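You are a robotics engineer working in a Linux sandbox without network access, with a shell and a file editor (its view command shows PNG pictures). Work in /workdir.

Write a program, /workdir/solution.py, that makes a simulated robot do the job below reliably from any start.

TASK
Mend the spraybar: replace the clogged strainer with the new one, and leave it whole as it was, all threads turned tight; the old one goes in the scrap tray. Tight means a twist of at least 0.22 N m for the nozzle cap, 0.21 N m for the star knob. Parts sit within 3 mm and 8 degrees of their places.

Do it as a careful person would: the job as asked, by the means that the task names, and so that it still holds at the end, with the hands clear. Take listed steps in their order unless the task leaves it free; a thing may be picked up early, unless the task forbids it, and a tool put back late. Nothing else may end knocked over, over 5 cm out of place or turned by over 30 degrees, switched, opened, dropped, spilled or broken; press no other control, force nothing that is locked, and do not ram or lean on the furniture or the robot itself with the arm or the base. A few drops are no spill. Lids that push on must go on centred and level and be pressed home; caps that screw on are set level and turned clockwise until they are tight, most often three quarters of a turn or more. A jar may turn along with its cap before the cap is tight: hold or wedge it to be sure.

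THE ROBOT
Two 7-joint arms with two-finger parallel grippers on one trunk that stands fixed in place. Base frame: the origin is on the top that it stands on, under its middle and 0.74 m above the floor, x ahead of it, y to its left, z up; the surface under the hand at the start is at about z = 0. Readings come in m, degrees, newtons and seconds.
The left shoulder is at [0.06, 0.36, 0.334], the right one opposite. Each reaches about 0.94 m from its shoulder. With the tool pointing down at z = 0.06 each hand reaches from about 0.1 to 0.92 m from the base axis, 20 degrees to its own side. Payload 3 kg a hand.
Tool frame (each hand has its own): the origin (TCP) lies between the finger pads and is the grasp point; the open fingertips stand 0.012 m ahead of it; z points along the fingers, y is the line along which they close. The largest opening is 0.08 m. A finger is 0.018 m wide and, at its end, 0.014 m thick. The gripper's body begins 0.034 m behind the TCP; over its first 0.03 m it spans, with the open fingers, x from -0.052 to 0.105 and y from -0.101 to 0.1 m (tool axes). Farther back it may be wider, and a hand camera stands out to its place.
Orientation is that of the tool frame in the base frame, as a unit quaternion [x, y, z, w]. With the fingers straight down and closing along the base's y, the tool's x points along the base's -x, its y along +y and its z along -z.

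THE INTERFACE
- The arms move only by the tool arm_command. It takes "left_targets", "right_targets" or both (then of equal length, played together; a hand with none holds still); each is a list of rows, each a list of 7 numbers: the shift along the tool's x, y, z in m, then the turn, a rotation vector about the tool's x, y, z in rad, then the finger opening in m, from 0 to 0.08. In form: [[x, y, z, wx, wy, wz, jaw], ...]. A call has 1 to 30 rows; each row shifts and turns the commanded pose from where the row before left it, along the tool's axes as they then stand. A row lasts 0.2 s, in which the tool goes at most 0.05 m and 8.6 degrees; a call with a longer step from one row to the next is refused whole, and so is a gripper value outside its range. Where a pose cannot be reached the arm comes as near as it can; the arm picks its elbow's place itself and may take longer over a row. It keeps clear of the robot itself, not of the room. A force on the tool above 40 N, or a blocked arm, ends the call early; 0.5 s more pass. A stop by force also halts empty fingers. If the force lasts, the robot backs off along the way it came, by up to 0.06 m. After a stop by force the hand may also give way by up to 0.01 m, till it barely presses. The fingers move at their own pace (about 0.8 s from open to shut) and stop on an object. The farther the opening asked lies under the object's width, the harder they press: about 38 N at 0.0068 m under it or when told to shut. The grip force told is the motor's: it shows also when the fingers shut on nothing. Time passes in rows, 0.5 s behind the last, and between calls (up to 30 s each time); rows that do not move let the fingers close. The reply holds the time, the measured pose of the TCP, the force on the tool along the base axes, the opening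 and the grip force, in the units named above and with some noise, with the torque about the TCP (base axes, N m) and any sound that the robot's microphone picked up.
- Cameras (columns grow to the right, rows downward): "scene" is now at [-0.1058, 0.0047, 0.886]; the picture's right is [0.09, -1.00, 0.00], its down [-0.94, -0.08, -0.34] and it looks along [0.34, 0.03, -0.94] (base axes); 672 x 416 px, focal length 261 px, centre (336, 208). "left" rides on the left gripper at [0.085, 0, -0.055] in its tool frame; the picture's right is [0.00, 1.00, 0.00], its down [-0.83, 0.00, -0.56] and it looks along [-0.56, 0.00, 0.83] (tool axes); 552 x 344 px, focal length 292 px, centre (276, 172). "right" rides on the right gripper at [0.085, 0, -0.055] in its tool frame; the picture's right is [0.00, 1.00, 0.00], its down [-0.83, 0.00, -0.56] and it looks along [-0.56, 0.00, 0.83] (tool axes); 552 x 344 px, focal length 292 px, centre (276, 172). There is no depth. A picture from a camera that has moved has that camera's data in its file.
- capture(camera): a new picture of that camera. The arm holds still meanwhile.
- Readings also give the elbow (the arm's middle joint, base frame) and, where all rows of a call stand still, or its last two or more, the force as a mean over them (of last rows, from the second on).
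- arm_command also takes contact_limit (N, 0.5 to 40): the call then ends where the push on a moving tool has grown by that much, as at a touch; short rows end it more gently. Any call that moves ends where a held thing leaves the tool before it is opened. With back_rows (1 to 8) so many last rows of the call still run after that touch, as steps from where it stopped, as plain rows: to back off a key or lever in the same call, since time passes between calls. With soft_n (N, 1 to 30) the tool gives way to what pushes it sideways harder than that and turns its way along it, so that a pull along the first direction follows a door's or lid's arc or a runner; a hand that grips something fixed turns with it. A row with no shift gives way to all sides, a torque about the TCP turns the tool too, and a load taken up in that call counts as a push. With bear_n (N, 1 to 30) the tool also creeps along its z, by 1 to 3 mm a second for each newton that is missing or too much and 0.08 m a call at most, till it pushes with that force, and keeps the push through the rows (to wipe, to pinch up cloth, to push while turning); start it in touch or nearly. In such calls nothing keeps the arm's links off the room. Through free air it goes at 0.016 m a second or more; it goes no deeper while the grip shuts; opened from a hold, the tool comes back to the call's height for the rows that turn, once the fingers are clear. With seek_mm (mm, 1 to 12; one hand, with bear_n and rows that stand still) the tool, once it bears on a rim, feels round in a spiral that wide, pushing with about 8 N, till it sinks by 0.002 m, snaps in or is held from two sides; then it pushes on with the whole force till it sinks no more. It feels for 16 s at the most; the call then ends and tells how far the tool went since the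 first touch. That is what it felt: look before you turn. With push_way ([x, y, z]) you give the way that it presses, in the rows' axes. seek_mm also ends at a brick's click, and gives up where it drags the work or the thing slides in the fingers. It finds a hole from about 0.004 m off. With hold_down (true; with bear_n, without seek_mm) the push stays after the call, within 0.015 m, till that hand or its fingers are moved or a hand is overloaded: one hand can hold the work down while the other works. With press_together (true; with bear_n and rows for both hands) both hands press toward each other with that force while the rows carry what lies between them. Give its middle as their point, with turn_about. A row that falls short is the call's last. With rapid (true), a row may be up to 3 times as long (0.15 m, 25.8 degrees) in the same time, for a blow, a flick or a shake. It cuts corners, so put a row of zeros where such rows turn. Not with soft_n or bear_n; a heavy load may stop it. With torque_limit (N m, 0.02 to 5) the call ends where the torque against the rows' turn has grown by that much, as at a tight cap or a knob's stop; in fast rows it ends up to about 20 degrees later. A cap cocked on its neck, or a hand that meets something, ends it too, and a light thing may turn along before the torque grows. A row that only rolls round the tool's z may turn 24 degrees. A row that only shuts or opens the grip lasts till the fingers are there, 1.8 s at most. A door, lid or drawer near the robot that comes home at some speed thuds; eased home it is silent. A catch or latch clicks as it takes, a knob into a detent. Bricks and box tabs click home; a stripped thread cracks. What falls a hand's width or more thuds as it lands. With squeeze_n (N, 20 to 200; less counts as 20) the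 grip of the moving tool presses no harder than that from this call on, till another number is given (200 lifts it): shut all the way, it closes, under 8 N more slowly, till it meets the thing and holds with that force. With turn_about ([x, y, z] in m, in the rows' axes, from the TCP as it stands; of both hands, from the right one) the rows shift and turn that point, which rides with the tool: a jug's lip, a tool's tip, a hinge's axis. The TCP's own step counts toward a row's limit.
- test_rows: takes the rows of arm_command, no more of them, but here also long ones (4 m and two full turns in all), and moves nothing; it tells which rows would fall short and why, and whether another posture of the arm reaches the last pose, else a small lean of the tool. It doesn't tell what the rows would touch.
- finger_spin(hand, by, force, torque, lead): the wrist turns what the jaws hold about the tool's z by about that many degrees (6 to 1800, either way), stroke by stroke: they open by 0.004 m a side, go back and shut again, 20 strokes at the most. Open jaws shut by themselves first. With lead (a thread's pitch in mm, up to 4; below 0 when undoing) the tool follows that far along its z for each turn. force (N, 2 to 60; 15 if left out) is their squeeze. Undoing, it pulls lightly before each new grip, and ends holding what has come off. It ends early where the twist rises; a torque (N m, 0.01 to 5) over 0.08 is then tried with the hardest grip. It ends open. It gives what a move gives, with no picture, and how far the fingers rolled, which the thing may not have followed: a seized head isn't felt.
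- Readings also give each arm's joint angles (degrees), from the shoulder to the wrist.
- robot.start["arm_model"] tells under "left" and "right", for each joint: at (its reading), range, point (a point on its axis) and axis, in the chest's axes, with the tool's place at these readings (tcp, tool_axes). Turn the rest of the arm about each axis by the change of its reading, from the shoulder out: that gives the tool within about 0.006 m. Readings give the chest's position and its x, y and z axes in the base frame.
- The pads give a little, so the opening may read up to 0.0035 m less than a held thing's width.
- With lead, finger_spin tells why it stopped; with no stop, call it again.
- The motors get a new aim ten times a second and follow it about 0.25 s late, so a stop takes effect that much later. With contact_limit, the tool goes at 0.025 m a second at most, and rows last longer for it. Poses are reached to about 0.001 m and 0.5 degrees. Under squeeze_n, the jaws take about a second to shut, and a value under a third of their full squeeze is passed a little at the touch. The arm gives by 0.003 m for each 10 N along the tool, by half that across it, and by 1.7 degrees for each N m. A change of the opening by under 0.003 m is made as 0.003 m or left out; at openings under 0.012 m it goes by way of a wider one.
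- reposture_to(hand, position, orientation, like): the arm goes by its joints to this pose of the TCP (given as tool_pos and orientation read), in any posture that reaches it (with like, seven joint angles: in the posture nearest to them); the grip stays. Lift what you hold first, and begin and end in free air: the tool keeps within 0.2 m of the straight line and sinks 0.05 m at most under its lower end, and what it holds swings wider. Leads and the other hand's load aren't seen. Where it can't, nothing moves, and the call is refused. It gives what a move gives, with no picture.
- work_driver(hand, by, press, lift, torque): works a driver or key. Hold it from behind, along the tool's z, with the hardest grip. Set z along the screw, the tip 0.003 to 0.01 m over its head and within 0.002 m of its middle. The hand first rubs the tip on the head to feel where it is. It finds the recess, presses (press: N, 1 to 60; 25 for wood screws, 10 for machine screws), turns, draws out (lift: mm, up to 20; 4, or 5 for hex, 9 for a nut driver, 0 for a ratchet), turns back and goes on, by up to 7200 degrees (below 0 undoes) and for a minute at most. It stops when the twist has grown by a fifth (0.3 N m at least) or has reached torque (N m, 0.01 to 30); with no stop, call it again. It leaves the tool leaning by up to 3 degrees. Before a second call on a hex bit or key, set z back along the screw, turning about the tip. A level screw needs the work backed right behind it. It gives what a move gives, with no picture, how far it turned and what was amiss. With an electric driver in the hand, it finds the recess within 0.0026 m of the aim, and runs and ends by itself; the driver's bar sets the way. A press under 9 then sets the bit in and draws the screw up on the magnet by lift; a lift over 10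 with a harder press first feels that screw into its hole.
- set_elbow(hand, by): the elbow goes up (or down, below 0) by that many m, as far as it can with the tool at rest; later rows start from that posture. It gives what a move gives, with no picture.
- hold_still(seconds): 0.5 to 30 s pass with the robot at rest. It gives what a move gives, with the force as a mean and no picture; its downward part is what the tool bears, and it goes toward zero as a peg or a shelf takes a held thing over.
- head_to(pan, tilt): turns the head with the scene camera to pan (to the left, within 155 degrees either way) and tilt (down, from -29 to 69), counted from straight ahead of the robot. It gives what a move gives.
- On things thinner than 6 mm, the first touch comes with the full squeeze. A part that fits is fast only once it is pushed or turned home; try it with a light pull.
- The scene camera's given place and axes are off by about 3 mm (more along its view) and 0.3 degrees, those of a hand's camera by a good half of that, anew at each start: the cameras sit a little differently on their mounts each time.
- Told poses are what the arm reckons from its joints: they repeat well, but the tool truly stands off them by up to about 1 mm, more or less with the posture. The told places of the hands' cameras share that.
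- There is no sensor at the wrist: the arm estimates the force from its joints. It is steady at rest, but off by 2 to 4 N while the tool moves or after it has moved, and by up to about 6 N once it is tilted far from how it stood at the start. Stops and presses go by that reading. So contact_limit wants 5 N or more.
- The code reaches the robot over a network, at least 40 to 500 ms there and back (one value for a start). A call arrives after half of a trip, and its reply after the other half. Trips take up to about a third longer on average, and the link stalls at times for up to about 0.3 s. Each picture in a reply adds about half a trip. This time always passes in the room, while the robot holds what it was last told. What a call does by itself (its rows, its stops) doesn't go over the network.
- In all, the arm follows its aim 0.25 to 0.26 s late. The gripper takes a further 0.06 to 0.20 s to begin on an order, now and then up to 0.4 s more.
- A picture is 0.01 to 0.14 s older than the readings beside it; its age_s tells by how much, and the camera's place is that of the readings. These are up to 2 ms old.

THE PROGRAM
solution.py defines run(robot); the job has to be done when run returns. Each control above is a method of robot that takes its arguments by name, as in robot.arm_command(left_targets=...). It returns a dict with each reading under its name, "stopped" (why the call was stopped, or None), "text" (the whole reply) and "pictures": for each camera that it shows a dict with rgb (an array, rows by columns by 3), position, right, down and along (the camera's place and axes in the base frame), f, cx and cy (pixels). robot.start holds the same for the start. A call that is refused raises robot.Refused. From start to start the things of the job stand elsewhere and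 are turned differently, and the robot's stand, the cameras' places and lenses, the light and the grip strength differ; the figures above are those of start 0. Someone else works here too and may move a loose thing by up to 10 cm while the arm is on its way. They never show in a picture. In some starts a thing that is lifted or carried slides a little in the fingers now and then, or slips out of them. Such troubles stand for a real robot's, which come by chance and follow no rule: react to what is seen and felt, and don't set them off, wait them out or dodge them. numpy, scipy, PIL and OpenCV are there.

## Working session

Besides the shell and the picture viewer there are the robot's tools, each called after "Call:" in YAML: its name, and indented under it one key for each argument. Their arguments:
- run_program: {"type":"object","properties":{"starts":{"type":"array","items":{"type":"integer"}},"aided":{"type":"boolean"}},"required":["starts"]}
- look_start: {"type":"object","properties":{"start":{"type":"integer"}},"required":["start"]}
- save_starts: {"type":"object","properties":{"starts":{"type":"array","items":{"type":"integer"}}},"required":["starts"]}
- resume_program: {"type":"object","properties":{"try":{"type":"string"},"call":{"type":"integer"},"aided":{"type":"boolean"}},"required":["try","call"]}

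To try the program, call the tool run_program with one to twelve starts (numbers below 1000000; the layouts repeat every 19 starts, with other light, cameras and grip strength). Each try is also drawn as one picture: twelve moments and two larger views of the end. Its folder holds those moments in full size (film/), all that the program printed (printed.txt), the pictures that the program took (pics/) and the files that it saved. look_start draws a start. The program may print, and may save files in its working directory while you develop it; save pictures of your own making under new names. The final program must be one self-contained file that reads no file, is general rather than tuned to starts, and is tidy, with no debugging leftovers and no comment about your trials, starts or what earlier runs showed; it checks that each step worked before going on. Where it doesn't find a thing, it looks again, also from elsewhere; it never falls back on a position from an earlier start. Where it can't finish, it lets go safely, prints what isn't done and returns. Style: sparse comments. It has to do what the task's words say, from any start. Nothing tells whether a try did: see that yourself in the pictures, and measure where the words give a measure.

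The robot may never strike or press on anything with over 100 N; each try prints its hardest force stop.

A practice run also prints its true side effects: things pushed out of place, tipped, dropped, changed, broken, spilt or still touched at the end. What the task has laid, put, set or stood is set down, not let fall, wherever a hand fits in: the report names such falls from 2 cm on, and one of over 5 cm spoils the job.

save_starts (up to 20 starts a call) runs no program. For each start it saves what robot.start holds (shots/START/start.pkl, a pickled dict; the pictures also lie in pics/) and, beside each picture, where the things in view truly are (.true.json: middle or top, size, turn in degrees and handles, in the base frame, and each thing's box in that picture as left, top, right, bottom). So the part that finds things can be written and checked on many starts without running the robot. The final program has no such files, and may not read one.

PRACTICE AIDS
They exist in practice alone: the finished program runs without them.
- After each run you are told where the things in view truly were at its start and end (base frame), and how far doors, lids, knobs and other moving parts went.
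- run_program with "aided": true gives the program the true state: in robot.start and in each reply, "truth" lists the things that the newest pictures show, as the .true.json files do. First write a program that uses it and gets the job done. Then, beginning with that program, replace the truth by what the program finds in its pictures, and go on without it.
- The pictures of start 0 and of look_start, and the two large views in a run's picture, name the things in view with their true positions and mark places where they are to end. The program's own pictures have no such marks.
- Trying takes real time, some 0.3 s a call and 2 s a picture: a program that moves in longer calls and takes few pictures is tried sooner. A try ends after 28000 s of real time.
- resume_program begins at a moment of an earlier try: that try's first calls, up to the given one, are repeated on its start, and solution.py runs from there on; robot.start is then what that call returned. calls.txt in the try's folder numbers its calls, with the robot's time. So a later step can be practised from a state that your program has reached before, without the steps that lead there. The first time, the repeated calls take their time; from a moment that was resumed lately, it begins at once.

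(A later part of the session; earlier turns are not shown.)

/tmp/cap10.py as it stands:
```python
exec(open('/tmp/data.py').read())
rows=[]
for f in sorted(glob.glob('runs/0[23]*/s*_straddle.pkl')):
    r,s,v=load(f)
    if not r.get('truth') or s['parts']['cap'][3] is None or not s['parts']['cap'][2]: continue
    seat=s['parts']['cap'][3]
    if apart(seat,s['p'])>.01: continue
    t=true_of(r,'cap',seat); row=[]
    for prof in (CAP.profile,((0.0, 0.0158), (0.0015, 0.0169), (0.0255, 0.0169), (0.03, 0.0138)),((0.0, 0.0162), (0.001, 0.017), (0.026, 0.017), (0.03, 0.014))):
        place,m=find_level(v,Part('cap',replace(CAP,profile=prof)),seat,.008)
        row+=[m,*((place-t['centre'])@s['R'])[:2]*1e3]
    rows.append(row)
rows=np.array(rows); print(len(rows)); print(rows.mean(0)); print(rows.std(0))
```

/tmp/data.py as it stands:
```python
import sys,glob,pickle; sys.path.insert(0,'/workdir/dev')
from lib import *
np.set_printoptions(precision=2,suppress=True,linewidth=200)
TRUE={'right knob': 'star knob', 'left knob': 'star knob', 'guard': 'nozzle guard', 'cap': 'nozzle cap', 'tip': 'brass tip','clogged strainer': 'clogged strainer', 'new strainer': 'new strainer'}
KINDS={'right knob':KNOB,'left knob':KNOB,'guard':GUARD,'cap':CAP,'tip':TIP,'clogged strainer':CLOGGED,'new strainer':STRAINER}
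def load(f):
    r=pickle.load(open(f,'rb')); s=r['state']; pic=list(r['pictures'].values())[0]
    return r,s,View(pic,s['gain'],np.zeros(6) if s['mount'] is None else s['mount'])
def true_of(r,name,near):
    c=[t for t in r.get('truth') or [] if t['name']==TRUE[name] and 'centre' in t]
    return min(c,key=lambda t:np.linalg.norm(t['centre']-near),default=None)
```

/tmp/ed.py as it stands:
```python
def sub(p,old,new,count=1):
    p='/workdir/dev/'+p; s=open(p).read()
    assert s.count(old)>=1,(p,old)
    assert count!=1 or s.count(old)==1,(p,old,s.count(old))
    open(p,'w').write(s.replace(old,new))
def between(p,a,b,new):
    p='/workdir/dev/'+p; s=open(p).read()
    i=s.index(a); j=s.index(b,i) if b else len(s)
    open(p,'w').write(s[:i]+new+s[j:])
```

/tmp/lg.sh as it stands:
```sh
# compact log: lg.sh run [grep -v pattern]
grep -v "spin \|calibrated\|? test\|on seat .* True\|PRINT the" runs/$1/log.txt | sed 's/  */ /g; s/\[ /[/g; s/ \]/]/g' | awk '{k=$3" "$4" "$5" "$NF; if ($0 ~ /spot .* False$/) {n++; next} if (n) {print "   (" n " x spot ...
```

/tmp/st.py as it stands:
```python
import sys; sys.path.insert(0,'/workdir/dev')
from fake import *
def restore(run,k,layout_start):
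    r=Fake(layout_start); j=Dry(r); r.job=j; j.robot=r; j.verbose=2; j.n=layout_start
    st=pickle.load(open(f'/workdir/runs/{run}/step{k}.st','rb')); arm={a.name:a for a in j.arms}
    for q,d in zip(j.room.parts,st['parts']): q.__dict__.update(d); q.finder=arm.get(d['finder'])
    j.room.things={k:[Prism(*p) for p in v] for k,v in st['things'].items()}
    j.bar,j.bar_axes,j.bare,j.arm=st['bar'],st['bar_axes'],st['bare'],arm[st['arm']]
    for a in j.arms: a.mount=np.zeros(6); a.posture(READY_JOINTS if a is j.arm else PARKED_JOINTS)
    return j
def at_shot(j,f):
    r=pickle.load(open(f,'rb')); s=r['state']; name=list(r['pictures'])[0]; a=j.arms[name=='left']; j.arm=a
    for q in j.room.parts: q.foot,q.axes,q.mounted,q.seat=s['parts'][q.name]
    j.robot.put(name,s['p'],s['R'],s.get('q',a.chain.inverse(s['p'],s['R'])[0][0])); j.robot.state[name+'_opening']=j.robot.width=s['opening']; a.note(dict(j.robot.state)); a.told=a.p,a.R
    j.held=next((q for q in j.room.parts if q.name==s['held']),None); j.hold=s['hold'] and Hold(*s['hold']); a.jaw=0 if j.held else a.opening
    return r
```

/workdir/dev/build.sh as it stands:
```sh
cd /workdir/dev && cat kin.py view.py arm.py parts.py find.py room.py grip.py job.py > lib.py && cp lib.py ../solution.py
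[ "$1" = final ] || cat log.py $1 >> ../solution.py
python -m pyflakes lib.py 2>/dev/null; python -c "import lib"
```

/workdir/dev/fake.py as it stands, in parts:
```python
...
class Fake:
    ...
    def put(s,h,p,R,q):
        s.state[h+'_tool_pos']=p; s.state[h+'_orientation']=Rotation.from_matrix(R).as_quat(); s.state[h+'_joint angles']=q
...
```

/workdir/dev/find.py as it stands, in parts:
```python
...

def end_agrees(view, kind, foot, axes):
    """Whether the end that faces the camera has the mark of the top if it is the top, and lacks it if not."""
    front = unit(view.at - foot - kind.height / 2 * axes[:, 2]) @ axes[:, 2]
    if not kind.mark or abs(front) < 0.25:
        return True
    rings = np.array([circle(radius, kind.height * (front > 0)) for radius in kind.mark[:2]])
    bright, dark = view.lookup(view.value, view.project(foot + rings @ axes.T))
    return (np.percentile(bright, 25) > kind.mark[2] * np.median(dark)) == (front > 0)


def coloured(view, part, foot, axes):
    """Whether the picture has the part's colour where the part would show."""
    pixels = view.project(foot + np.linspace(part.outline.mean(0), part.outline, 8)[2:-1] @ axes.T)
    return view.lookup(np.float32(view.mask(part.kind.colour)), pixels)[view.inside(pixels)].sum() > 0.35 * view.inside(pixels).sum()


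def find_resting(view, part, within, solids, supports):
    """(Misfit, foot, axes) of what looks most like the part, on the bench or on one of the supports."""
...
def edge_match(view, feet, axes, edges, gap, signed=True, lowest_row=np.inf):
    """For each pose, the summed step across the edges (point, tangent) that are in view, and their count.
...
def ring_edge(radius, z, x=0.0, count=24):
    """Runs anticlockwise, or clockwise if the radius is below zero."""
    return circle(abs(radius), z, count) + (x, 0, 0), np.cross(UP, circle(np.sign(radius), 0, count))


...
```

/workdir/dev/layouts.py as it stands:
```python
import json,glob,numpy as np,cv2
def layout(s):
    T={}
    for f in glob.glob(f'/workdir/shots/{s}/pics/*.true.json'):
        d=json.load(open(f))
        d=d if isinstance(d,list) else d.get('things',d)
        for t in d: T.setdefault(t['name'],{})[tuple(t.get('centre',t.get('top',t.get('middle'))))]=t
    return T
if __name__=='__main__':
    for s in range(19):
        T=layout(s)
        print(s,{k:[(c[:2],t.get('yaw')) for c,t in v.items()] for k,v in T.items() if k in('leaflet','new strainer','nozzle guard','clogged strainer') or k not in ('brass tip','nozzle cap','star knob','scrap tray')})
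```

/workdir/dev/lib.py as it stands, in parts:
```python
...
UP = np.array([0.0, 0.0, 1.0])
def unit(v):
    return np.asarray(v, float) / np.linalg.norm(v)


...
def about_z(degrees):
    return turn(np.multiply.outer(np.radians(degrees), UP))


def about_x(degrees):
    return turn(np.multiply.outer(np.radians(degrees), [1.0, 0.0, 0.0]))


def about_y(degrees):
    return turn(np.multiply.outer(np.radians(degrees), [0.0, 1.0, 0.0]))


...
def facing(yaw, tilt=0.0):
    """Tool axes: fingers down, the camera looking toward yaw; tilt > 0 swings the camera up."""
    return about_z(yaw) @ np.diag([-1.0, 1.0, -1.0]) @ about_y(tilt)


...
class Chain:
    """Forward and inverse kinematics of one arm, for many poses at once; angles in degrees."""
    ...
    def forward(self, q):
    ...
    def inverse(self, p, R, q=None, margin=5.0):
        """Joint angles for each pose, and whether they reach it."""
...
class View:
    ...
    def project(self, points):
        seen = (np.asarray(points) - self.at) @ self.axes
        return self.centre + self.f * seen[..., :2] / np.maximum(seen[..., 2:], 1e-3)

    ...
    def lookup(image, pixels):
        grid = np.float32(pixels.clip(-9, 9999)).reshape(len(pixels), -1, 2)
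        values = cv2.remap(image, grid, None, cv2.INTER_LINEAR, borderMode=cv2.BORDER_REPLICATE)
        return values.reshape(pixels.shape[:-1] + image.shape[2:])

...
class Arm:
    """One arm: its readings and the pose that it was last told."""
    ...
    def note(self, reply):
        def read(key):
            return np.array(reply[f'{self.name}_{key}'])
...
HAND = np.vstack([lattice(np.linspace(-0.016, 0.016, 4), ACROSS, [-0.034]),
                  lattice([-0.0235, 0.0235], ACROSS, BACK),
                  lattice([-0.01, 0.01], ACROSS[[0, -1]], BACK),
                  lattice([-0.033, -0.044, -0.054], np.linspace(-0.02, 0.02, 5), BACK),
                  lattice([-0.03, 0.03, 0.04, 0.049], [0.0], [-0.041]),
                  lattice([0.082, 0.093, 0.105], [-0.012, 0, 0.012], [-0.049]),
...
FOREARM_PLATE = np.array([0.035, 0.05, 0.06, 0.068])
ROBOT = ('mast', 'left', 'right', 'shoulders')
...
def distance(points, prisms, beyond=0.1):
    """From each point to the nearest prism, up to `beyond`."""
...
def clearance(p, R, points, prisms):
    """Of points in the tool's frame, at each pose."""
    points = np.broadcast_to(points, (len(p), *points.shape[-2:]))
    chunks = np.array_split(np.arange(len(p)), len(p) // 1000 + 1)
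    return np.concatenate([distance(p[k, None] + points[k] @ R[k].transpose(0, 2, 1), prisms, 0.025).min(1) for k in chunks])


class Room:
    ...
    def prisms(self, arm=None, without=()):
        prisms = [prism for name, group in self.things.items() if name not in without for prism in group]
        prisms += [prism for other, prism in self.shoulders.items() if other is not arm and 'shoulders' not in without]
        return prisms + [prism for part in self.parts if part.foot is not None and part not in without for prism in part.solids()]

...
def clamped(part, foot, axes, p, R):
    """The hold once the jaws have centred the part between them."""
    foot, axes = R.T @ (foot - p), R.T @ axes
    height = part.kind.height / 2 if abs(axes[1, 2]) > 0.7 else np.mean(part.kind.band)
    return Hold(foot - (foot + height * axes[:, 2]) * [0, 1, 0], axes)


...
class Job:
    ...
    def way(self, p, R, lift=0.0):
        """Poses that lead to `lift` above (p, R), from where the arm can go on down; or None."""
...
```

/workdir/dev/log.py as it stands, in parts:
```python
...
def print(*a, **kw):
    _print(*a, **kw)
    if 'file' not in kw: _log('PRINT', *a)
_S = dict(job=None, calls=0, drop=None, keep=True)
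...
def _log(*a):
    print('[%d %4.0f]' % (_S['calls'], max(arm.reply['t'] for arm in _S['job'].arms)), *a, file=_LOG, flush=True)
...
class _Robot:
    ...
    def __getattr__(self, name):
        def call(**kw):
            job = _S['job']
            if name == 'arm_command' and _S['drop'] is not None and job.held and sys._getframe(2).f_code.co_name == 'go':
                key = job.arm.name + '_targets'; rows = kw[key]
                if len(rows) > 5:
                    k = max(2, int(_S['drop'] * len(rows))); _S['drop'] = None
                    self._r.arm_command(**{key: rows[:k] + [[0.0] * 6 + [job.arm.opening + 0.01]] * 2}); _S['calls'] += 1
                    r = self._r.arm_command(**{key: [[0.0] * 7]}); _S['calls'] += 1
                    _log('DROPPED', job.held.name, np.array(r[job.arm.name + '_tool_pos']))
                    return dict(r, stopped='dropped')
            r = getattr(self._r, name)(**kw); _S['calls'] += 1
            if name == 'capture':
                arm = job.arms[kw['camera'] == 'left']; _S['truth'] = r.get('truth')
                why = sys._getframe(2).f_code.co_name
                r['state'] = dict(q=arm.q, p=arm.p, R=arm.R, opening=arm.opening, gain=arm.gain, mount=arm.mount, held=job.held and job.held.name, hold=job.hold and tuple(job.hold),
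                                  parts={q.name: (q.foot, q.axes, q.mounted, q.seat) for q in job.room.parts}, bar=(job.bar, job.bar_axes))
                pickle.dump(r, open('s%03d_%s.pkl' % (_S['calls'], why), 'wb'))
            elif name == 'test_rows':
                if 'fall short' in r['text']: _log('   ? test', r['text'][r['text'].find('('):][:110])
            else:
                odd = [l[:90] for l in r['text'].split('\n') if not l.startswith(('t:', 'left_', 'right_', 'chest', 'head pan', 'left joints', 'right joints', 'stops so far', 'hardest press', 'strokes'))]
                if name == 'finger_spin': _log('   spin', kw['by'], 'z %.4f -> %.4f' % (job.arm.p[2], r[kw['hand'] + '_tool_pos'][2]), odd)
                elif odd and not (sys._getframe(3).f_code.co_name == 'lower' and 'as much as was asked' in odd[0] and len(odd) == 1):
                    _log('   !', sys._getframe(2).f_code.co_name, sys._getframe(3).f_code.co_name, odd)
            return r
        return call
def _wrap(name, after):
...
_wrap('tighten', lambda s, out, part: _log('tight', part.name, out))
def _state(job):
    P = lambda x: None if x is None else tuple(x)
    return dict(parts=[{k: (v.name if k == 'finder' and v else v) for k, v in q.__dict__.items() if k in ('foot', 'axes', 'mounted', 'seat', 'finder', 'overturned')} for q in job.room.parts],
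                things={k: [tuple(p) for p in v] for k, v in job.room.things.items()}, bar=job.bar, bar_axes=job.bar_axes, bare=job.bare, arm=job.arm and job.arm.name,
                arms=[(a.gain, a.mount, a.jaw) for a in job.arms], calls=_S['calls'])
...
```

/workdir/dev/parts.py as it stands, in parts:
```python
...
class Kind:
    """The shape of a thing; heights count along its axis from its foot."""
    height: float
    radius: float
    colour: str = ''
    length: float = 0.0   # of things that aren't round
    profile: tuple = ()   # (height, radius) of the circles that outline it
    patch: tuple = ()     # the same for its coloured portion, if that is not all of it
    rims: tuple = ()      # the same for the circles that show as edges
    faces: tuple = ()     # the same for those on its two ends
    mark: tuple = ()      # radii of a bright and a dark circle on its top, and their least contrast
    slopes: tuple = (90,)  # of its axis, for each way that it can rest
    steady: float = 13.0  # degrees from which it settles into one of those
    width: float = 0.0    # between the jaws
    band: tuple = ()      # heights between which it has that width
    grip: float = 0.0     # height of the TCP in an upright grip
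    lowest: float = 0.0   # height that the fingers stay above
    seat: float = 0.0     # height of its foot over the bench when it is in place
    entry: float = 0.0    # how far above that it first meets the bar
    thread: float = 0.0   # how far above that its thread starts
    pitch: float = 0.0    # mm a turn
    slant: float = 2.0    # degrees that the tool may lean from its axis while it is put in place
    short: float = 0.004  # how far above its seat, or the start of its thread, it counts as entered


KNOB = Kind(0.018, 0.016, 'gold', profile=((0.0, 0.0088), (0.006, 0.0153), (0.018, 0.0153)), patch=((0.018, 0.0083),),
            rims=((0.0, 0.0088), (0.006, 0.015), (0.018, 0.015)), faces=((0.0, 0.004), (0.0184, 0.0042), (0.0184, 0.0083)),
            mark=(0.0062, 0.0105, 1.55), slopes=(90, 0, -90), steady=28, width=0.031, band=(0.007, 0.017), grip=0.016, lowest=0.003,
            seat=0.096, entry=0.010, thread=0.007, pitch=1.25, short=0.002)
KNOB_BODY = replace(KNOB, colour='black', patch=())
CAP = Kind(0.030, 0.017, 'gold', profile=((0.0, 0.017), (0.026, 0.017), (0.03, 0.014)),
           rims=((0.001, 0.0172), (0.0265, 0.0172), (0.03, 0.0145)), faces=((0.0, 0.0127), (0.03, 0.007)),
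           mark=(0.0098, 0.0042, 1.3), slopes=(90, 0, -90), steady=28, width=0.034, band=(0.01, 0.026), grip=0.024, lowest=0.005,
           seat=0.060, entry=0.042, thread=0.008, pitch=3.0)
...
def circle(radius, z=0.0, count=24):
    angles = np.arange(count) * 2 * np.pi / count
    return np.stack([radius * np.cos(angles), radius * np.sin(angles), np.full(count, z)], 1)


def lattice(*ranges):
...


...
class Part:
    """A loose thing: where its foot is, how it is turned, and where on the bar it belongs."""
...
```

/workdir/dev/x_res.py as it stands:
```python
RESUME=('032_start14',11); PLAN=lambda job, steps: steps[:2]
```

```bash
cd /workdir && export OMP_NUM_THREADS=1 && python - <<'E'
exec(open('/tmp/ed.py').read())
sub('/workdir/dev/parts.py',"""CAP = Kind(0.030, 0.017, 'gold', profile=((0.0, 0.017), (0.026, 0.017), (0.03, 0.014)),""","""CAP = Kind(0.030, 0.017, 'gold', profile=((0.0, 0.016), (0.0015, 0.017), (0.0255, 0.017), (0.03, 0.014)),""")
sub('/workdir/dev/parts.py',"""           mark=(0.0098, 0.0042, 1.3), slopes""","""           slopes""")
sub('/workdir/dev/parts.py',"""            mark=(0.0062, 0.0105, 1.55), slopes""","""            slopes""")
sub('/workdir/dev/parts.py',"""    mark: tuple = ()      # radii of a bright and a dark circle on its top, and their least contrast
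""","")
between('/workdir/dev/find.py','def end_agrees','def coloured','''def end_agrees(view, kind, foot, axes):
    """Whether the end that faces the camera shows what that end has: the cap's mouth or hole, the knob's brass boss."""
    front = unit(view.at - foot - kind.height / 2 * axes[:, 2]) @ axes[:, 2]
    if kind not in (CAP, KNOB) or abs(front) < 0.25:
        return True
    z = kind.height * (front > 0)
    if kind is CAP:
        feet = foot + lattice(*[np.linspace(-0.0015, 0.0015, 7)] * 2, [0]) @ axes.T
        mouth, hole = (edge_match(view, feet, axes[None], ring_edge(r, z), 1.5, signed=False)[0].max() for _, r in kind.faces)
        return (hole > mouth) == (front > 0)
    boss, body = view.lookup(view.value, view.project(foot + np.array([circle(0.0062, z), circle(0.0105, z)]) @ axes.T))
    return (np.percentile(boss, 25) > 1.55 * np.median(body)) == (front > 0)


''')
E
sed -n '/def end_agrees/,/def coloured/p' dev/find.py; sh dev/build.sh
cat > /tmp/cap3.py <<'E'
exec(open('/tmp/data.py').read())
import collections
rows=pickle.load(open('/tmp/capset.pkl','rb')); n=collections.Counter(); M=[]
for f,tilt,c,d,px in rows:
    r,s,view=load(f); part=Part('cap',CAP,c*[1,1,0]+[.02,0,0])
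    t=[t for t in r['truth'] if t['name']=='nozzle cap' and t['centre'][2]<.02][0]
    true=(about_z(t['yaw']+90)@about_y(tilt))[:,2]
    m,foot,axes=find_resting(view,part,0.1,[],[])
    res='miss' if m>=1.2 else 'ok' if axes[:,2]@true>.95 and np.linalg.norm(c-foot-axes[:,2]*.015)<.005 else 'wrong'
    n[(tilt,d>.2,res)]+=1; M.append(m)
    if res!='ok': print(res,f,tilt,round(d,2),px.round(),round(m,2),axes is not None and axes[:,2].round(2))
print(n, np.percentile(M,[50,90,99]))
E
python /tmp/cap3.py; python /tmp/cap10.py
```

```text
def end_agrees(view, kind, foot, axes):
    """Whether the end that faces the camera has the mark of the top if it is the top, and lacks it if not."""
    front = unit(view.at - foot - kind.height / 2 * axes[:, 2]) @ axes[:, 2]
    if not kind.mark or abs(front) < 0.25:
        return True
    rings = np.array([circle(radius, kind.height * (front > 0)) for radius in kind.mark[:2]])
    bright, dark = view.lookup(view.value, view.project(foot + rings @ axes.T))
    return (np.percentile(bright, 25) > kind.mark[2] * np.median(dark)) == (front > 0)


def coloured(view, part, foot, axes):
wrong runs/025_start1/s179_take.pkl 0 0.12 [276. 178.] 0.91 [1.   0.02 0.  ]
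wrong runs/025_start7/s217_take.pkl 0 0.12 [277. 192.] 1.13 [0.99 0.13 0.  ]
miss runs/032_start17/s321_view_of.pkl 0 0.29 [396.  84.] inf False
miss runs/032_start17/s549_view_of.pkl 180 0.28 [211. 160.] inf False
miss runs/038_start216/s193_view_of.pkl 180 0.24 [293.  65.] 1.42 [0.99 0.1  0.  ]
wrong runs/040_start216/s372_take.pkl 90 0.12 [275. 193.] 0.3 [-0.88  0.47  0.  ]
wrong runs/040_start216/s378_take.pkl 90 0.12 [276. 192.] 0.32 [-0.87  0.49  0.  ]
wrong runs/040_start216/s384_take.pkl 90 0.12 [276. 193.] 0.34 [-0.89  0.45  0.  ]
wrong runs/040_start216/s391_take.pkl 90 0.12 [275. 191.] 0.63 [-0.87  0.48  0.  ]
wrong runs/040_start216/s397_take.pkl 90 0.12 [275. 193.] 0.86 [ 0. -0. -1.]
wrong runs/040_start216/s400_take.pkl 90 0.11 [279. 185.] 0.48 [-0.9   0.44  0.  ]
wrong runs/040_start216/s407_take.pkl 90 0.12 [274. 193.] 0.44 [-0.89  0.46  0.  ]
wrong runs/040_start216/s413_take.pkl 90 0.12 [274. 191.] 0.44 [-0.88  0.47  0.  ]
Counter({(0, np.False_, 'ok'): 80, (180, np.False_, 'ok'): 61, (0, np.True_, 'ok'): 26, (180, np.True_, 'ok'): 12, (90, np.False_, 'ok'): 10, (90, np.False_, 'wrong'): 8, (0, np.False_, 'wrong'): 2, (180, np.True_, 'miss'): 2, (0, np.True_, 'miss'): 1}) [0.03 0.67 1.42]
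43
[ 0.69 -1.11  0.07  0.9  -0.31  0.1   0.76 -0.6   0.08]
[0.12 0.54 0.45 0.17 0.54 0.44 0.13 0.54 0.45]Traceback (most recent call last):
  File "<stdin>", line 2, in <module>
  File "<string>", line 2, in sub
FileNotFoundError: [Errno 2] No such file or directory: '/workdir/dev//workdir/dev/parts.py'
```

```bash
cd /workdir && export OMP_NUM_THREADS=1 && python - <<'E'
exec(open('/tmp/ed.py').read())
sub('parts.py',"""CAP = Kind(0.030, 0.017, 'gold', profile=((0.0, 0.017), (0.026, 0.017), (0.03, 0.014)),""","""CAP = Kind(0.030, 0.017, 'gold', profile=((0.0, 0.016), (0.0015, 0.017), (0.0255, 0.017), (0.03, 0.014)),""")
sub('parts.py',"""           mark=(0.0098, 0.0042, 1.3), slopes""","""           slopes""")
sub('parts.py',"""            mark=(0.0062, 0.0105, 1.55), slopes""","""            slopes""")
sub('parts.py',"""    mark: tuple = ()      # radii of a bright and a dark circle on its top, and their least contrast
""","")
between('find.py','def end_agrees','def coloured','''def end_agrees(view, kind, foot, axes):
    """Whether the end that faces the camera shows what that end has: the cap's mouth or hole, the knob's brass boss."""
    front = unit(view.at - foot - kind.height / 2 * axes[:, 2]) @ axes[:, 2]
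    if kind not in (CAP, KNOB) or abs(front) < 0.25:
        return True
    z = kind.height * (front > 0)
    if kind is CAP:
        feet = foot + lattice(*[np.linspace(-0.0015, 0.0015, 7)] * 2, [0]) @ axes.T
        mouth, hole = (edge_match(view, feet, axes[None], ring_edge(r, z), 1.5, signed=False)[0].max() for _, r in kind.faces)
        return (hole > mouth) == (front > 0)
    boss, body = view.lookup(view.value, view.project(foot + np.array([circle(0.0062, z), circle(0.0105, z)]) @ axes.T))
    return (np.percentile(boss, 25) > 1.55 * np.median(body)) == (front > 0)


''')
E
sed -n '/def end_agrees/,/def coloured/p' dev/find.py | tail -5; sh dev/build.sh; python /tmp/cap3.py; python /tmp/cap10.py
```

```text
    boss, body = view.lookup(view.value, view.project(foot + np.array([circle(0.0062, z), circle(0.0105, z)]) @ axes.T))
    return (np.percentile(boss, 25) > 1.55 * np.median(body)) == (front > 0)


def coloured(view, part, foot, axes):
miss runs/032_start17/s321_view_of.pkl 0 0.29 [396.  84.] inf False
miss runs/032_start17/s549_view_of.pkl 180 0.28 [211. 160.] inf False
Counter({(0, np.False_, 'ok'): 82, (180, np.False_, 'ok'): 61, (0, np.True_, 'ok'): 26, (90, np.False_, 'ok'): 18, (180, np.True_, 'ok'): 13, (0, np.True_, 'miss'): 1, (180, np.True_, 'miss'): 1}) [0.04 0.3  0.89]
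43
[ 0.82 -0.4   0.09  0.9  -0.31  0.1   0.76 -0.6   0.08]
[0.16 0.53 0.44 0.17 0.54 0.44 0.13 0.54 0.45]
```

```bash
cd /workdir && export OMP_NUM_THREADS=1 && python - <<'E'
exec(open('/tmp/ed.py').read())
sub('log.py',"""sys._getframe(3).f_code.co_name, odd)
""","""sys._getframe(3).f_code.co_name, odd)
                    if 'leant' in r['text'] or 'blocked' in r['text']: pickle.dump(({k: v for k, v in r.items() if k != 'pictures'}, kw, job.arm.told, job.arm.q, _state(job)), open('odd%d.pk' % _S['calls'], 'wb')); _log('     q', r[job.arm.name + '_joint angles'], 'p', r[job.arm.name + '_tool_pos'], r[job.arm.name + '_elbow'])
""")
E
cat /tmp/res.sh; sh /tmp/res.sh 038_start216 9 1; ls runs/040_start216 | head -30; sed -n 320,330p runs/040_start216/calls.txt | cut -c1-300
```

```text
# res.sh RUN STEP NSTEPS [extra python]
echo "RESUME=('$1',$2); PLAN=lambda job, steps: steps[:$3]
$4" > /workdir/dev/x_res.py; sh /workdir/dev/build.sh x_res.py; grep -a "== STEP $2 " /workdir/runs/$1/log.txt
[302  838] == STEP 9 fit the cap
calls.txt
film
film.png
log.txt
pics
printed.txt
s305_take.pkl
s309_take.pkl
s330_look_at_hold.pkl
s339_set_down.pkl
s342_take.pkl
s351_look_at_hold.pkl
s360_look_at_hold.pkl
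s369_set_down.pkl
s372_take.pkl
s375_take.pkl
s378_take.pkl
s381_take.pkl
s384_take.pkl
s388_take.pkl
s391_take.pkl
s394_take.pkl
s397_take.pkl
s400_take.pkl
s404_take.pkl
s407_take.pkl
s410_take.pkl
s413_take.pkl
solution.py
step9.st
320 859.6 s test_rows
321 859.7 s test_rows
322 859.8 s test_rows
323 859.9 s test_rows
324 860.0 s test_rows
325 864.0 s arm_command
326 870.7 s arm_command
327 872.5 s reposture_to
328 872.5 s test_rows
329 876.1 s arm_command
330 876.1 s capture
```

Call:
resume_program:
  try: "038_start216"
  call: 302
  aided: true

```text
start 216: the program ran to its end; ended at 1198 s after 166 calls; force stops 0; side effects: none; picture: runs/041_start216/film.png
truly, at the start (base frame, m): brass tip middle [0.26, 0.235, 0.09], turned -90.0 degrees; new strainer middle [0.333, 0.275, 0.017], turned -50.0 degrees; brass tip middle [0.26, 0.145, 0.09], turned -90.0 degrees; brass tip middle [0.26, 0.055, 0.09], turned -90.0 degrees; brass tip middle [0.26, -0.035, 0.09], turned -90.0 degrees; nozzle guard middle [0.26, 0.1, 0.089], turned -90.0 degrees; nozzle cap middle [0.26, 0.235, 0.075], turned -90.0 degrees; nozzle cap middle [0.26, 0.145, 0.075], turned -90.0 degrees; nozzle cap middle [0.26, 0.055, 0.075], turned -90.0 degrees; nozzle cap middle [0.26, -0.035, 0.075], turned -90.0 degrees; star knob middle [0.26, 0.288, 0.105], turned -90.0 degrees; star knob middle [0.26, -0.088, 0.105], turned -90.0 degrees; leaflet middle [0.583, 0.174, 0.133], turned -102.0 degrees; thread tape box middle [0.69, 0.62, 0.045], turned -86.0 degrees
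truly, at the end (base frame, m): brass tip middle [0.26, 0.235, 0.09], turned -90.0 degrees; brass tip middle [0.259, 0.145, 0.09], turned -52.0 degrees; brass tip middle [0.26, 0.055, 0.09], turned -90.0 degrees; brass tip middle [0.26, -0.035, 0.09], turned -90.0 degrees; nozzle guard middle [0.48, -0.301, 0.007], turned -90.0 degrees; nozzle cap middle [0.26, 0.235, 0.075], turned -90.0 degrees; nozzle cap middle [0.26, 0.145, 0.075], turned 117.0 degrees; nozzle cap middle [0.26, 0.055, 0.075], turned -90.0 degrees; nozzle cap middle [0.26, -0.035, 0.075], turned -90.0 degrees; star knob middle [0.38, -0.1, 0.009], turned 60.0 degrees; scrap tray middle [0.26, -0.235, 0.014], turned -90.0 degrees
```

```bash
cd /workdir && sh /tmp/lg.sh 041_start216 220 | head -80; grep -c "? test" runs/041_start216/log.txt
```

```text
[302 838] == STEP 9 fit the cap
[304 842] hover cap ('r [0.323 0.037 0.059] yaw -152 tilt -0 roll -0', 'jaw 0.046', '', '')
[305 842] spot cap True [0.323 0.035 0.03] err [0.1 0.1 0.] lean 180/180
[307 844] hover cap ('r [0.325 0.036 0.056] yaw -156 tilt -27 roll -0', 'jaw 0.046', '', 'relay')
[308 844] spot cap True [0.322 0.035 0.03] err [0.8 0.4 0.] lean 180/180
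[311 853] hover cap ('r [0.326 0.037 0.054] yaw 29 tilt 45 roll 0', 'jaw 0.046', '', 'relay')
[312 853] spot cap True [0.323 0.034 0.03] err [0.3 0.5 0.] lean 180/180
[328 870] hold cap r [0.35 0.114 0.041] yaw -144 tilt -35 roll 0 op 0.0333 dz -25.5 err [0.2 0.7 1.5] lean 100/100
[334 877] lowered cap short by -2.1
[337 879] spot cap True [0.362 0.122 0.017] err [2.1 1.9 -0.] lean 90/90
[339 881] hover cap ('r [0.349 0.112 0.056] yaw -143 tilt -15 roll -0', 'jaw 0.046', '', 'relay')
[340 881] spot cap True [0.363 0.123 0.017] err [1.3 1.4 -0.] lean 90/90
[346 887] hold cap r [0.349 0.113 0.035] yaw -143 tilt -15 roll 0 op 0.0331 dz -23.5 err [3.3 2.4 0.5] lean 90/90
[355 891] hold cap r [0.388 0.272 0.037] yaw -143 tilt -15 roll 0 op 0.0331 dz -23.5 err [2.5 2.1 0.4] lean 90/90
[364 900] spot cap True [0.402 0.281 0.017] err [0.8 1. -0.] lean 90/90
[366 906] hover cap ('r [0.388 0.272 0.057] yaw 37 tilt -8 roll 0', 'jaw 0.046', '', 'relay')
[367 906] spot cap True [0.404 0.282 0.017] err [-0.6 0.3 -0.] lean 90/90
[376 915] hold cap r [0.391 0.271 0.035] yaw 37 tilt -8 roll -0 op 0.0331 dz -17.6 err [-0.8 -1. 0.3] lean 90/90
[386 927] hold cap r [0.381 -0.317 0.037] yaw -83 tilt 58 roll 0 op 0.0331 dz -15.2 err [-0.4 0.3 3.7] lean 24/24
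[392 934] lowered cap short by -4.3
[395 937] spot cap True [0.379 -0.322 0.] err [-0.2 -0.3 0.] lean 0/0
[403 959] hover cap ('l [0.378 -0.322 0.059] yaw -16 tilt -0 roll 0', 'jaw 0.046', '', 'relay')
[404 959] spot cap True [0.379 -0.323 0.] err [0.3 0.6 0.] lean 0/0
[418 971] hold cap l [0.38 -0.02 0.04] yaw 44 tilt -0 roll 0 op 0.0333 dz 0.6 err [0.1 0.1 0.3] lean 0/0
[427 980] spot cap True [0.381 -0.021 0.] err [0.3 0.9 0.] lean 0/0
[434 998] hover cap ('r [0.38 -0.021 0.059] yaw 149 tilt 0 roll 0', 'jaw 0.046', '', '')
[435 998] spot cap True [0.381 -0.021 0.] err [0.2 0.6 0.] lean 0/0
[446 1009] hold cap r [0.258 0.146 0.139] yaw -180 tilt 0 roll 0 op 0.0331 dz 2.8 err [0.4 -0.2 1.4] lean 0/0
[463 1192] tight cap True
[468 1198] cpu 10 s
0
```

```bash
cd /workdir && python - <<'E'
s=open('runs/040_start216/solution.py').read()
a="""sys._getframe(3).f_code.co_name, odd)
"""
assert s.count(a)==1
s=s.replace(a,a+"""                    if 'leant' in r['text'] or 'blocked' in r['text']: pickle.dump(({k: v for k, v in r.items() if k != 'pictures'}, kw, job.arm.told, job.arm.q, _state(job)), open('odd%d.pk' % _S['calls'], 'wb')); _log('     q', r[job.arm.name + '_joint angles'], 'p', r[job.arm.name + '_tool_pos'], r[job.arm.name + '_elbow']); raise KeyError
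""")
open('solution.py','w').write(s)
E
```

```text
(no output)
```

Call:
resume_program:
  try: "038_start216"
  call: 302
  aided: true

```text
start 216: the program ran to its end; ended at 1070 s after 135 calls; force stops 0; side effects: none; picture: runs/042_start216/film.png
truly, at the start (base frame, m): brass tip middle [0.26, 0.235, 0.09], turned -90.0 degrees; new strainer middle [0.333, 0.275, 0.017], turned -50.0 degrees; brass tip middle [0.26, 0.145, 0.09], turned -90.0 degrees; brass tip middle [0.26, 0.055, 0.09], turned -90.0 degrees; brass tip middle [0.26, -0.035, 0.09], turned -90.0 degrees; nozzle guard middle [0.26, 0.1, 0.089], turned -90.0 degrees; nozzle cap middle [0.26, 0.235, 0.075], turned -90.0 degrees; nozzle cap middle [0.26, 0.145, 0.075], turned -90.0 degrees; nozzle cap middle [0.26, 0.055, 0.075], turned -90.0 degrees; nozzle cap middle [0.26, -0.035, 0.075], turned -90.0 degrees; star knob middle [0.26, 0.288, 0.105], turned -90.0 degrees; star knob middle [0.26, -0.088, 0.105], turned -90.0 degrees; leaflet middle [0.583, 0.174, 0.133], turned -102.0 degrees; thread tape box middle [0.69, 0.62, 0.045], turned -86.0 degrees
truly, at the end (base frame, m): brass tip middle [0.26, 0.235, 0.09], turned -90.0 degrees; brass tip middle [0.259, 0.145, 0.09], turned -46.0 degrees; brass tip middle [0.26, 0.055, 0.09], turned -90.0 degrees; brass tip middle [0.26, -0.035, 0.09], turned -90.0 degrees; nozzle guard middle [0.48, -0.301, 0.007], turned -90.0 degrees; nozzle cap middle [0.26, 0.235, 0.075], turned -90.0 degrees; nozzle cap middle [0.26, 0.145, 0.075], turned 50.0 degrees; nozzle cap middle [0.26, 0.055, 0.075], turned -90.0 degrees; nozzle cap middle [0.26, -0.035, 0.075], turned -90.0 degrees; star knob middle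 [0.38, -0.1, 0.009], turned 60.0 degrees; scrap tray middle [0.26, -0.235, 0.014], turned -90.0 degrees
```

```bash
cd /workdir && export OMP_NUM_THREADS=1 && sh dev/build.sh && cat > /tmp/f1.py <<'E'
exec(open('/tmp/st.py').read())
j=restore('040_start216',9,7)
r=at_shot(j,'/workdir/runs/040_start216/s330_look_at_hold.pkl'); a=j.arm
print(a.q,a.p)
joints,axes=a.chain.forward(a.q)[2:]
print(joints[0].round(3)); print(axes[0].round(2))
forearm=np.linspace(joints[:,3],joints[:,5],8); links=np.concatenate([forearm,[joints[:,5]+s*axes[:,5] for s in (-.015,.015)]])
plate=forearm[-4:]-a.chain.side*FOREARM_PLATE[:,None,None]*axes[:,5]
for k,v in j.room.things.items(): print(k,distance(links,v,.2)[:,0].round(3),distance(plate,v,.2)[:,0].round(3))
print(j.room.things['leaflet'][0], j.room.things['leaflet'][-1])
print(clearance(a.p[None],a.R[None],HAND,j.room.things['leaflet']))
print([t for t in r['truth'] if t['name']=='leaflet'])
E
python /tmp/f1.py
```

```text
[ 76.5  48.8 -20.7  99.4 -42.5  22.5 101.3] [0.451 0.221 0.041]
[[ 0.06  -0.36   0.334]
 [ 0.06  -0.36   0.334]
 [ 0.116 -0.129  0.542]
 [ 0.156 -0.086  0.484]
 [ 0.35   0.13   0.22 ]
 [ 0.35   0.13   0.22 ]
 [ 0.394  0.218  0.123]]
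[[ 0.    0.    1.  ]
 [-0.97  0.23  0.  ]
 [ 0.18  0.73  0.66]
 [-0.86  0.44 -0.27]
 [ 0.45  0.39 -0.8 ]
 [-0.8  -0.22 -0.56]
 [ 0.57  0.02 -0.82]]
mast [0.145 0.159 0.18  0.2   0.2   0.2   0.2   0.2   0.2   0.2  ] [0.2 0.2 0.2 0.2]
right [0.2 0.2 0.2 0.2 0.2 0.2 0.2 0.2 0.2 0.2] [0.2 0.2 0.2 0.2]
left [0.2 0.2 0.2 0.2 0.2 0.2 0.2 0.2 0.2 0.2] [0.2 0.2 0.2 0.2]
bar [0.2   0.2   0.2   0.2   0.2   0.2   0.2   0.188 0.2   0.176] [0.2   0.2   0.176 0.135]
necks [0.2   0.2   0.2   0.2   0.2   0.2   0.193 0.164 0.177 0.152] [0.2   0.193 0.151 0.112]
nozzles [0.2   0.2   0.2   0.2   0.2   0.196 0.171 0.162 0.176 0.149] [0.2   0.166 0.126 0.103]
back [0.2 0.2 0.2 0.2 0.2 0.2 0.2 0.2 0.2 0.2] [0.2 0.2 0.2 0.2]
leaflet [0.2   0.2   0.2   0.2   0.2   0.2   0.2   0.2   0.196 0.2  ] [0.2 0.2 0.2 0.2]
Prism(middle=array([0.589, 0.173, 0.   ]), top=np.float64(0.022083333333333333), axes=array([[ 0.2 , -0.98,  0.  ],
       [ 0.98,  0.2 ,  0.  ],
       [ 0.  ,  0.  ,  1.  ]]), half=(0.213, np.float64(0.1)), radius=0.0, bottom=0.0) Prism(middle=array([0.649, 0.161, 0.   ]), top=np.float64(0.265), axes=array([[ 0.2 , -0.98,  0.  ],
       [ 0.98,  0.2 ,  0.  ],
       [ 0.  ,  0.  ,  1.  ]]), half=(0.213, np.float64(0.03858333333333334)), radius=0.0, bottom=0.0)
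[0.025]
[{'name': 'leaflet', 'centre': [0.583, 0.174, 0.133], 'size': [0.42, 0.193, 0.265], 'yaw': -102.0, 'tilt': 0, 'foot_top_z': [0.0, 0.265]}]
```

```bash
cd /workdir && export OMP_NUM_THREADS=1 && cat > /tmp/f1.py <<'E'
exec(open('/tmp/st.py').read())
j=restore('040_start216',9,7)
r=at_shot(j,'/workdir/runs/040_start216/s309_take.pkl'); a=j.arm
print(a.q,a.p)
def show(q):
    joints,axes=a.chain.forward(q)[2:]
    forearm=np.linspace(joints[:,3],joints[:,5],8); links=np.concatenate([forearm,[joints[:,5]+s*axes[:,5] for s in (-.015,.015)]])
    plate=forearm[-4:]-a.chain.side*FOREARM_PLATE[:,None,None]*axes[:,5]
    P=j.room.prisms(a,ROBOT)
    print(np.round(q), 'elbow',joints[0,3].round(3),'wrist',joints[0,5].round(3),distance(links,P,.2).min().round(3),distance(plate,P,.2).min().round(3),plate[...,2].min().round(3))
show(a.q)
p=a.p-.035*a.back+.014*UP; q=a.chain.inverse(p,a.R,a.q)[0][0]
j.robot.put('right',p,a.R,q); a.note(dict(j.robot.state)); a.told=a.p,a.R; show(q)
j.held=j.cap; j.hold=clamped(j.cap,np.array([.323,.035,.03]),about_x(180),p-.014*UP,a.R)
poses=j.way(np.array([.451,.221,.036]),facing(2,-35),.016)
print(len(poses),len(a.rows(poses,.045)))
for P,R in poses:
    q=a.chain.inverse(P,R,q,1.0)[0][0]; print(P.round(3),end=' '); show(q)
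E
python /tmp/f1.py
```

```text
[ 53.1  39.1  -2.3 105.7  15.   79.2  10. ] [0.326 0.038 0.054]
[ 53.  39.  -2. 106.  15.  79.  10.] elbow [ 0.221 -0.151  0.527] wrist [0.406 0.07  0.261] 0.149 0.194 0.27
[ 53.  42.  -2. 105.  15.  77.  10.] elbow [ 0.226 -0.145  0.515] wrist [0.406 0.07  0.24 ] 0.14 0.176 0.248
16 16
[0.326 0.038 0.038] [ 53.  41.  -2. 105.  15.  78.  10.] elbow [ 0.225 -0.146  0.518] wrist [0.406 0.07  0.246] 0.142 0.181 0.254
[0.335 0.051 0.04 ] [ 54.  39.  -3. 107.  16.  72.  11.] elbow [ 0.219 -0.149  0.527] wrist [0.4   0.068 0.255] 0.152 0.185 0.263
[0.344 0.064 0.041] [ 55.  38.  -3. 109.  17.  66.  13.] elbow [ 0.212 -0.151  0.534] wrist [0.392 0.066 0.261] 0.162 0.188 0.27
[0.353 0.077 0.042] [ 56.  36.  -4. 110.  17.  60.  15.] elbow [ 0.206 -0.152  0.54 ] wrist [0.383 0.066 0.265] 0.171 0.187 0.273
[0.362 0.09  0.043] [ 58.  36.  -4. 112.  17.  54.  18.] elbow [ 0.2   -0.152  0.544] wrist [0.373 0.066 0.266] 0.18 0.184 0.274
[0.371 0.103 0.044] [ 59.  35.  -5. 113.  17.  47.  21.] elbow [ 0.193 -0.15   0.546] wrist [0.363 0.067 0.265] 0.188 0.179 0.272
[0.379 0.116 0.044] [ 62.  35.  -7. 114.  16.  41.  24.] elbow [ 0.187 -0.146  0.546] wrist [0.353 0.069 0.262] 0.18 0.171 0.267
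[0.388 0.13  0.044] [ 64.  36.  -8. 114.  14.  35.  28.] elbow [ 0.179 -0.14   0.544] wrist [0.344 0.072 0.257] 0.171 0.162 0.26
[0.397 0.143 0.044] [ 68.  37. -11. 114.  12.  30.  33.] elbow [ 0.171 -0.132  0.539] wrist [0.336 0.076 0.25 ] 0.162 0.15 0.25
[0.406 0.156 0.044] [ 72.  38. -15. 113.  10.  25.  39.] elbow [ 0.161 -0.121  0.533] wrist [0.33  0.082 0.242] 0.152 0.136 0.237
[0.415 0.169 0.044] [ 77.  41. -19. 112.   7.  21.  45.] elbow [ 0.148 -0.109  0.523] wrist [0.324 0.088 0.233] 0.142 0.121 0.223
[0.424 0.182 0.043] [ 82.  44. -24. 111.   5.  18.  52.] elbow [ 0.132 -0.095  0.511] wrist [0.32  0.096 0.224] 0.13 0.105 0.207
[0.433 0.195 0.043] [ 88.  48. -30. 108.   4.  16.  59.] elbow [ 0.113 -0.08   0.494] wrist [0.317 0.107 0.215] 0.117 0.089 0.191
[0.442 0.208 0.052] [ 93.  52. -36. 106.   3.  16.  65.] elbow [ 0.093 -0.069  0.479] wrist [0.314 0.119 0.214] 0.112 0.082 0.184
[0.451 0.221 0.052] [ 98.  57. -42. 103.   2.  17.  71.] elbow [ 0.074 -0.056  0.454] wrist [0.312 0.133 0.205] 0.101 0.066 0.168
[0.451 0.221 0.052] [ 98.  57. -42. 103.   2.  17.  71.] elbow [ 0.074 -0.056  0.454] wrist [0.312 0.133 0.205] 0.101 0.066 0.168
```

```bash
cd /workdir && export OMP_NUM_THREADS=1 && python - <<'E'
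exec(open('/tmp/ed.py').read())
sub('log.py',"""def _state(job):""","""_follow = Arm.follow
def follow(self, poses, *a, **kw):
    q0, told = self.q, self.told
    ok = _follow(self, poses, *a, **kw)
    if ok and sys._getframe(1).f_code.co_name == 'go': _S.setdefault('ways', []).append((self.name, q0, told, poses, self.q)); pickle.dump(_S['ways'], open('ways.pk', 'wb'))
    return ok
Arm.follow = follow
def _state(job):""")
sub('log.py',"sys._getframe(2).f_code.co_name == 'go':","sys._getframe(3).f_code.co_name == 'go':")
sub('log.py',"""not (sys._getframe(3).f_code.co_name == 'lower' and""","""not (sys._getframe(4).f_code.co_name == 'lower' and""")
sub('log.py',"""_log('   !', sys._getframe(2).f_code.co_name, sys._getframe(3).f_code.co_name, odd)""","""_log('   !', *(sys._getframe(k).f_code.co_name for k in (3, 4)), odd)""")
E
sh /tmp/res.sh 032_start14 11 2; cat dev/x_drop.py
```

```text
[507 1110] == STEP 11 fit the left knob
DROP = {k: 1.0 for k in range(1, 13)}
def PLAN(job, steps):
    def safe(f):
        try: f()
        except Trouble as e:
            _log('TROUBLE', e)
            if job.held: raise
            _S['bad'] = _S.get('bad', 0) + 1
            if _S['bad'] > 2: raise
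    return [(n, partial(safe, f) if 'guard' not in n else f) for n, f in steps]
```

Call:
resume_program:
  try: "032_start14"
  call: 507
  aided: true

```text
start 14: the program ran to its end; ended at 1634 s after 158 calls; force stops 0; side effects: none; picture: runs/043_start14/film.png
truly, at the start (base frame, m): brass tip middle [0.21, 0.135, 0.09], turned -90.0 degrees; new strainer middle [0.108, 0.258, 0.017], turned -23.0 degrees; brass tip middle [0.21, 0.045, 0.09], turned -90.0 degrees; brass tip middle [0.21, -0.045, 0.09], turned -90.0 degrees; brass tip middle [0.21, -0.135, 0.09], turned -90.0 degrees; nozzle guard middle [0.21, 0.0, 0.089], turned -90.0 degrees; star knob middle [0.21, 0.188, 0.105], turned -90.0 degrees; star knob middle [0.21, -0.188, 0.105], turned -90.0 degrees; scrap tray top [0.21, -0.335, 0.004], turned -90.0 degrees; penetrating oil can middle [0.64, -0.55, 0.099], turned -96.0 degrees; leaflet middle [0.525, 0.039, 0.133], turned -102.0 degrees; scrap tray middle [0.21, -0.335, 0.014], turned -90.0 degrees
truly, at the end (base frame, m): brass tip middle [0.21, 0.135, 0.09], turned -90.0 degrees; new strainer middle [0.132, 0.254, 0.009], turned 63.0 degrees; brass tip middle [0.208, 0.045, 0.08], turned -148.0 degrees; brass tip middle [0.21, -0.045, 0.09], turned -90.0 degrees; brass tip middle [0.21, -0.135, 0.09], turned -90.0 degrees; nozzle guard middle [0.21, 0.001, 0.089], turned -90.0 degrees; nozzle cap middle [-0.151, 0.142, 0.015], turned 69.0 degrees; nozzle cap middle [0.21, -0.045, 0.075], turned -90.0 degrees; nozzle cap middle [0.21, -0.135, 0.075], turned -90.0 degrees; star knob middle [0.21, 0.188, 0.105], turned -15.0 degrees; star knob middle [0.21, -0.188, 0.105], turned -95.0 degrees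; clogged strainer middle [0.243, -0.355, 0.013], turned -158.0 degrees; scrap tray top [0.212, -0.341, 0.004], turned -93.0 degrees; leaflet middle [0.525, 0.039, 0.133], turned -102.0 degrees; strainer block middle [0.2, 0.29, 0.015], turned -90.0 degrees
```

```bash
cd /workdir && sh /tmp/lg.sh 043_start14 200 | head -80; cat > /tmp/w1.py <<'E'
import sys,glob; sys.path.insert(0,'/workdir/dev')
from fake import *
np.set_printoptions(precision=0,suppress=True,linewidth=200)
r=Fake(14); C={n:Chain(r.start,n) for n in ('left','right')}; E=[]
for f in sys.argv[1:]:
  for name,q0,told,poses,q1 in pickle.load(open(f,'rb')):
    c=C[name]; q=q0
    for p,R in poses: q=c.inverse(p,R,q,1.0)[0][0]
    qs=c.inverse(*poses[-1])[0][0]
    el=lambda q:c.forward(q)[2][0,3]
    E.append([np.linalg.norm(el(x)-el(q1))*1e3 for x in (q,qs)])
    if max(E[-1])>60: print(name[0],q1,'cont',q,'seed',qs,np.array(E[-1]))
print(len(E),np.percentile(E,[50,75,90,100],axis=0).T)
E
OMP_NUM_THREADS=1 python /tmp/w1.py runs/043_start14/ways.pk
```

```text
[507 1110] == STEP 11 fit the left knob
[510 1120] hover left knob ('l [0.32 0.164 0.054] yaw 73 tilt 53 roll -0', 'jaw 0.038', 'TIGHT', 'relay')
[511 1120] spot left knob True [0.362 0.152 0.015] lean 90
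[514 1131] hover left knob ('l [0.35 0.156 0.054] yaw 162 tilt 0 roll 0', 'jaw 0.043', '', 'relay')
   (1 x spot False)
[518 1134] spot left knob True [0.291 0.172 0.018] lean 180
[518 1134] spot block True [0.197 0.292 0.] lean 0
[520 1138] hover left knob ('l [0.294 0.171 0.052] yaw 163 tilt -27 roll 0', 'jaw 0.043', '', 'relay')
[521 1138] spot left knob True [0.293 0.171 0.018] lean 180
[523 1140] hover left knob ('l [0.296 0.171 0.052] yaw 169 tilt -27 roll 0', 'jaw 0.043', '', 'relay')
[524 1140] spot left knob True [0.292 0.171 0.018] lean 180
[540 1161] hold left knob l [0.339 0.34 0.037] yaw 49 tilt 55 roll 0 op 0.0307 dz -12.5 err [0.3 0.5 4.4] lean 98/98
[546 1168] lowered left knob short by -3.9
[549 1170] spot left knob True [0.342 0.342 0.013] err [-0.4 -0.3 4.] lean 96/90
[557 1198] hover left knob ('r [0.333 0.331 0.05] yaw 48 tilt -21 roll 0', 'jaw 0.043', '', 'relay')
[558 1198] spot left knob True [0.343 0.344 0.015] err [-0.5 -2.2 0.7] lean 90/90
[560 1200] hover left knob ('r [0.332 0.333 0.054] yaw 48 tilt -15 roll 0', 'jaw 0.043', '', 'relay')
[561 1200] spot left knob True [0.342 0.343 0.015] err [-0.3 -1.7 0.7] lean 90/90
[570 1209] hold left knob r [0.332 0.332 0.033] yaw 48 tilt -15 roll 0 op 0.0307 dz -9.4 err [-0.9 -0.9 -0.2] lean 90/90
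[582 1217] hold left knob r [0.318 0.362 0.034] yaw -42 tilt 53 roll 0 op 0.0307 dz -8.6 err [-0.3 -0.2 2.3] lean 22/22
[588 1224] lowered left knob short by -2.6
[591 1226] spot left knob True [0.324 0.359 0.] err [0.5 -0.2 0.] lean 0/0
[593 1232] hover left knob ('r [0.324 0.359 0.051] yaw 25 tilt 0 roll -0', 'jaw 0.043', '', '')
[594 1232] spot left knob True [0.324 0.359 0.] err [0.1 -0.5 0.] lean 0/0
[605 1243] hold left knob r [0.21 0.188 0.137] yaw 0 tilt 0 roll -0 op 0.0310 dz 0.1 err [0.2 -0.3 0.8] lean 0/0
[622 1423] tight left knob True
[624 1424] == STEP 12 fit the right knob
[631 1443] hover right knob ('l [0.339 -0.223 0.052] yaw 30 tilt -0 roll 0', 'jaw 0.043', '', '')
[632 1443] spot right knob True [0.339 -0.222 0.] err [-0.1 -0.5 0.] lean 0/0
[643 1454] hold right knob l [0.209 -0.187 0.136] yaw -0 tilt -0 roll 0 op 0.0307 dz 0.7 err [-1. -0.1 0.9] lean 0/0
[660 1626] tight right knob True
[665 1634] cpu 14 s
l [ 48.  44. -54. 141.  58.  88. -12.] cont [ 41.  38. -48. 142.  54.  82.  -9.] seed [-18.  24.   5. 145.  31.  63.   9.] [ 41. 207.]
l [ 145.   58. -130.  147.   40.   80.  -55.] cont [ 76. -49. -43. 148. -32.  75.   9.] seed [ 25. -35.   0. 150.   0.  65. -20.] [431. 260.]
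l [ -6. -40.  28. 150.  19.  68. -36.] cont [ -8. -40.  30. 149.  20.  69. -38.] seed [ 25. -35.   0. 150.   0.  65. -20.] [  8. 111.]
16 [[  1.   3.  24. 431.]
 [ 29.  57. 159. 260.]]
```

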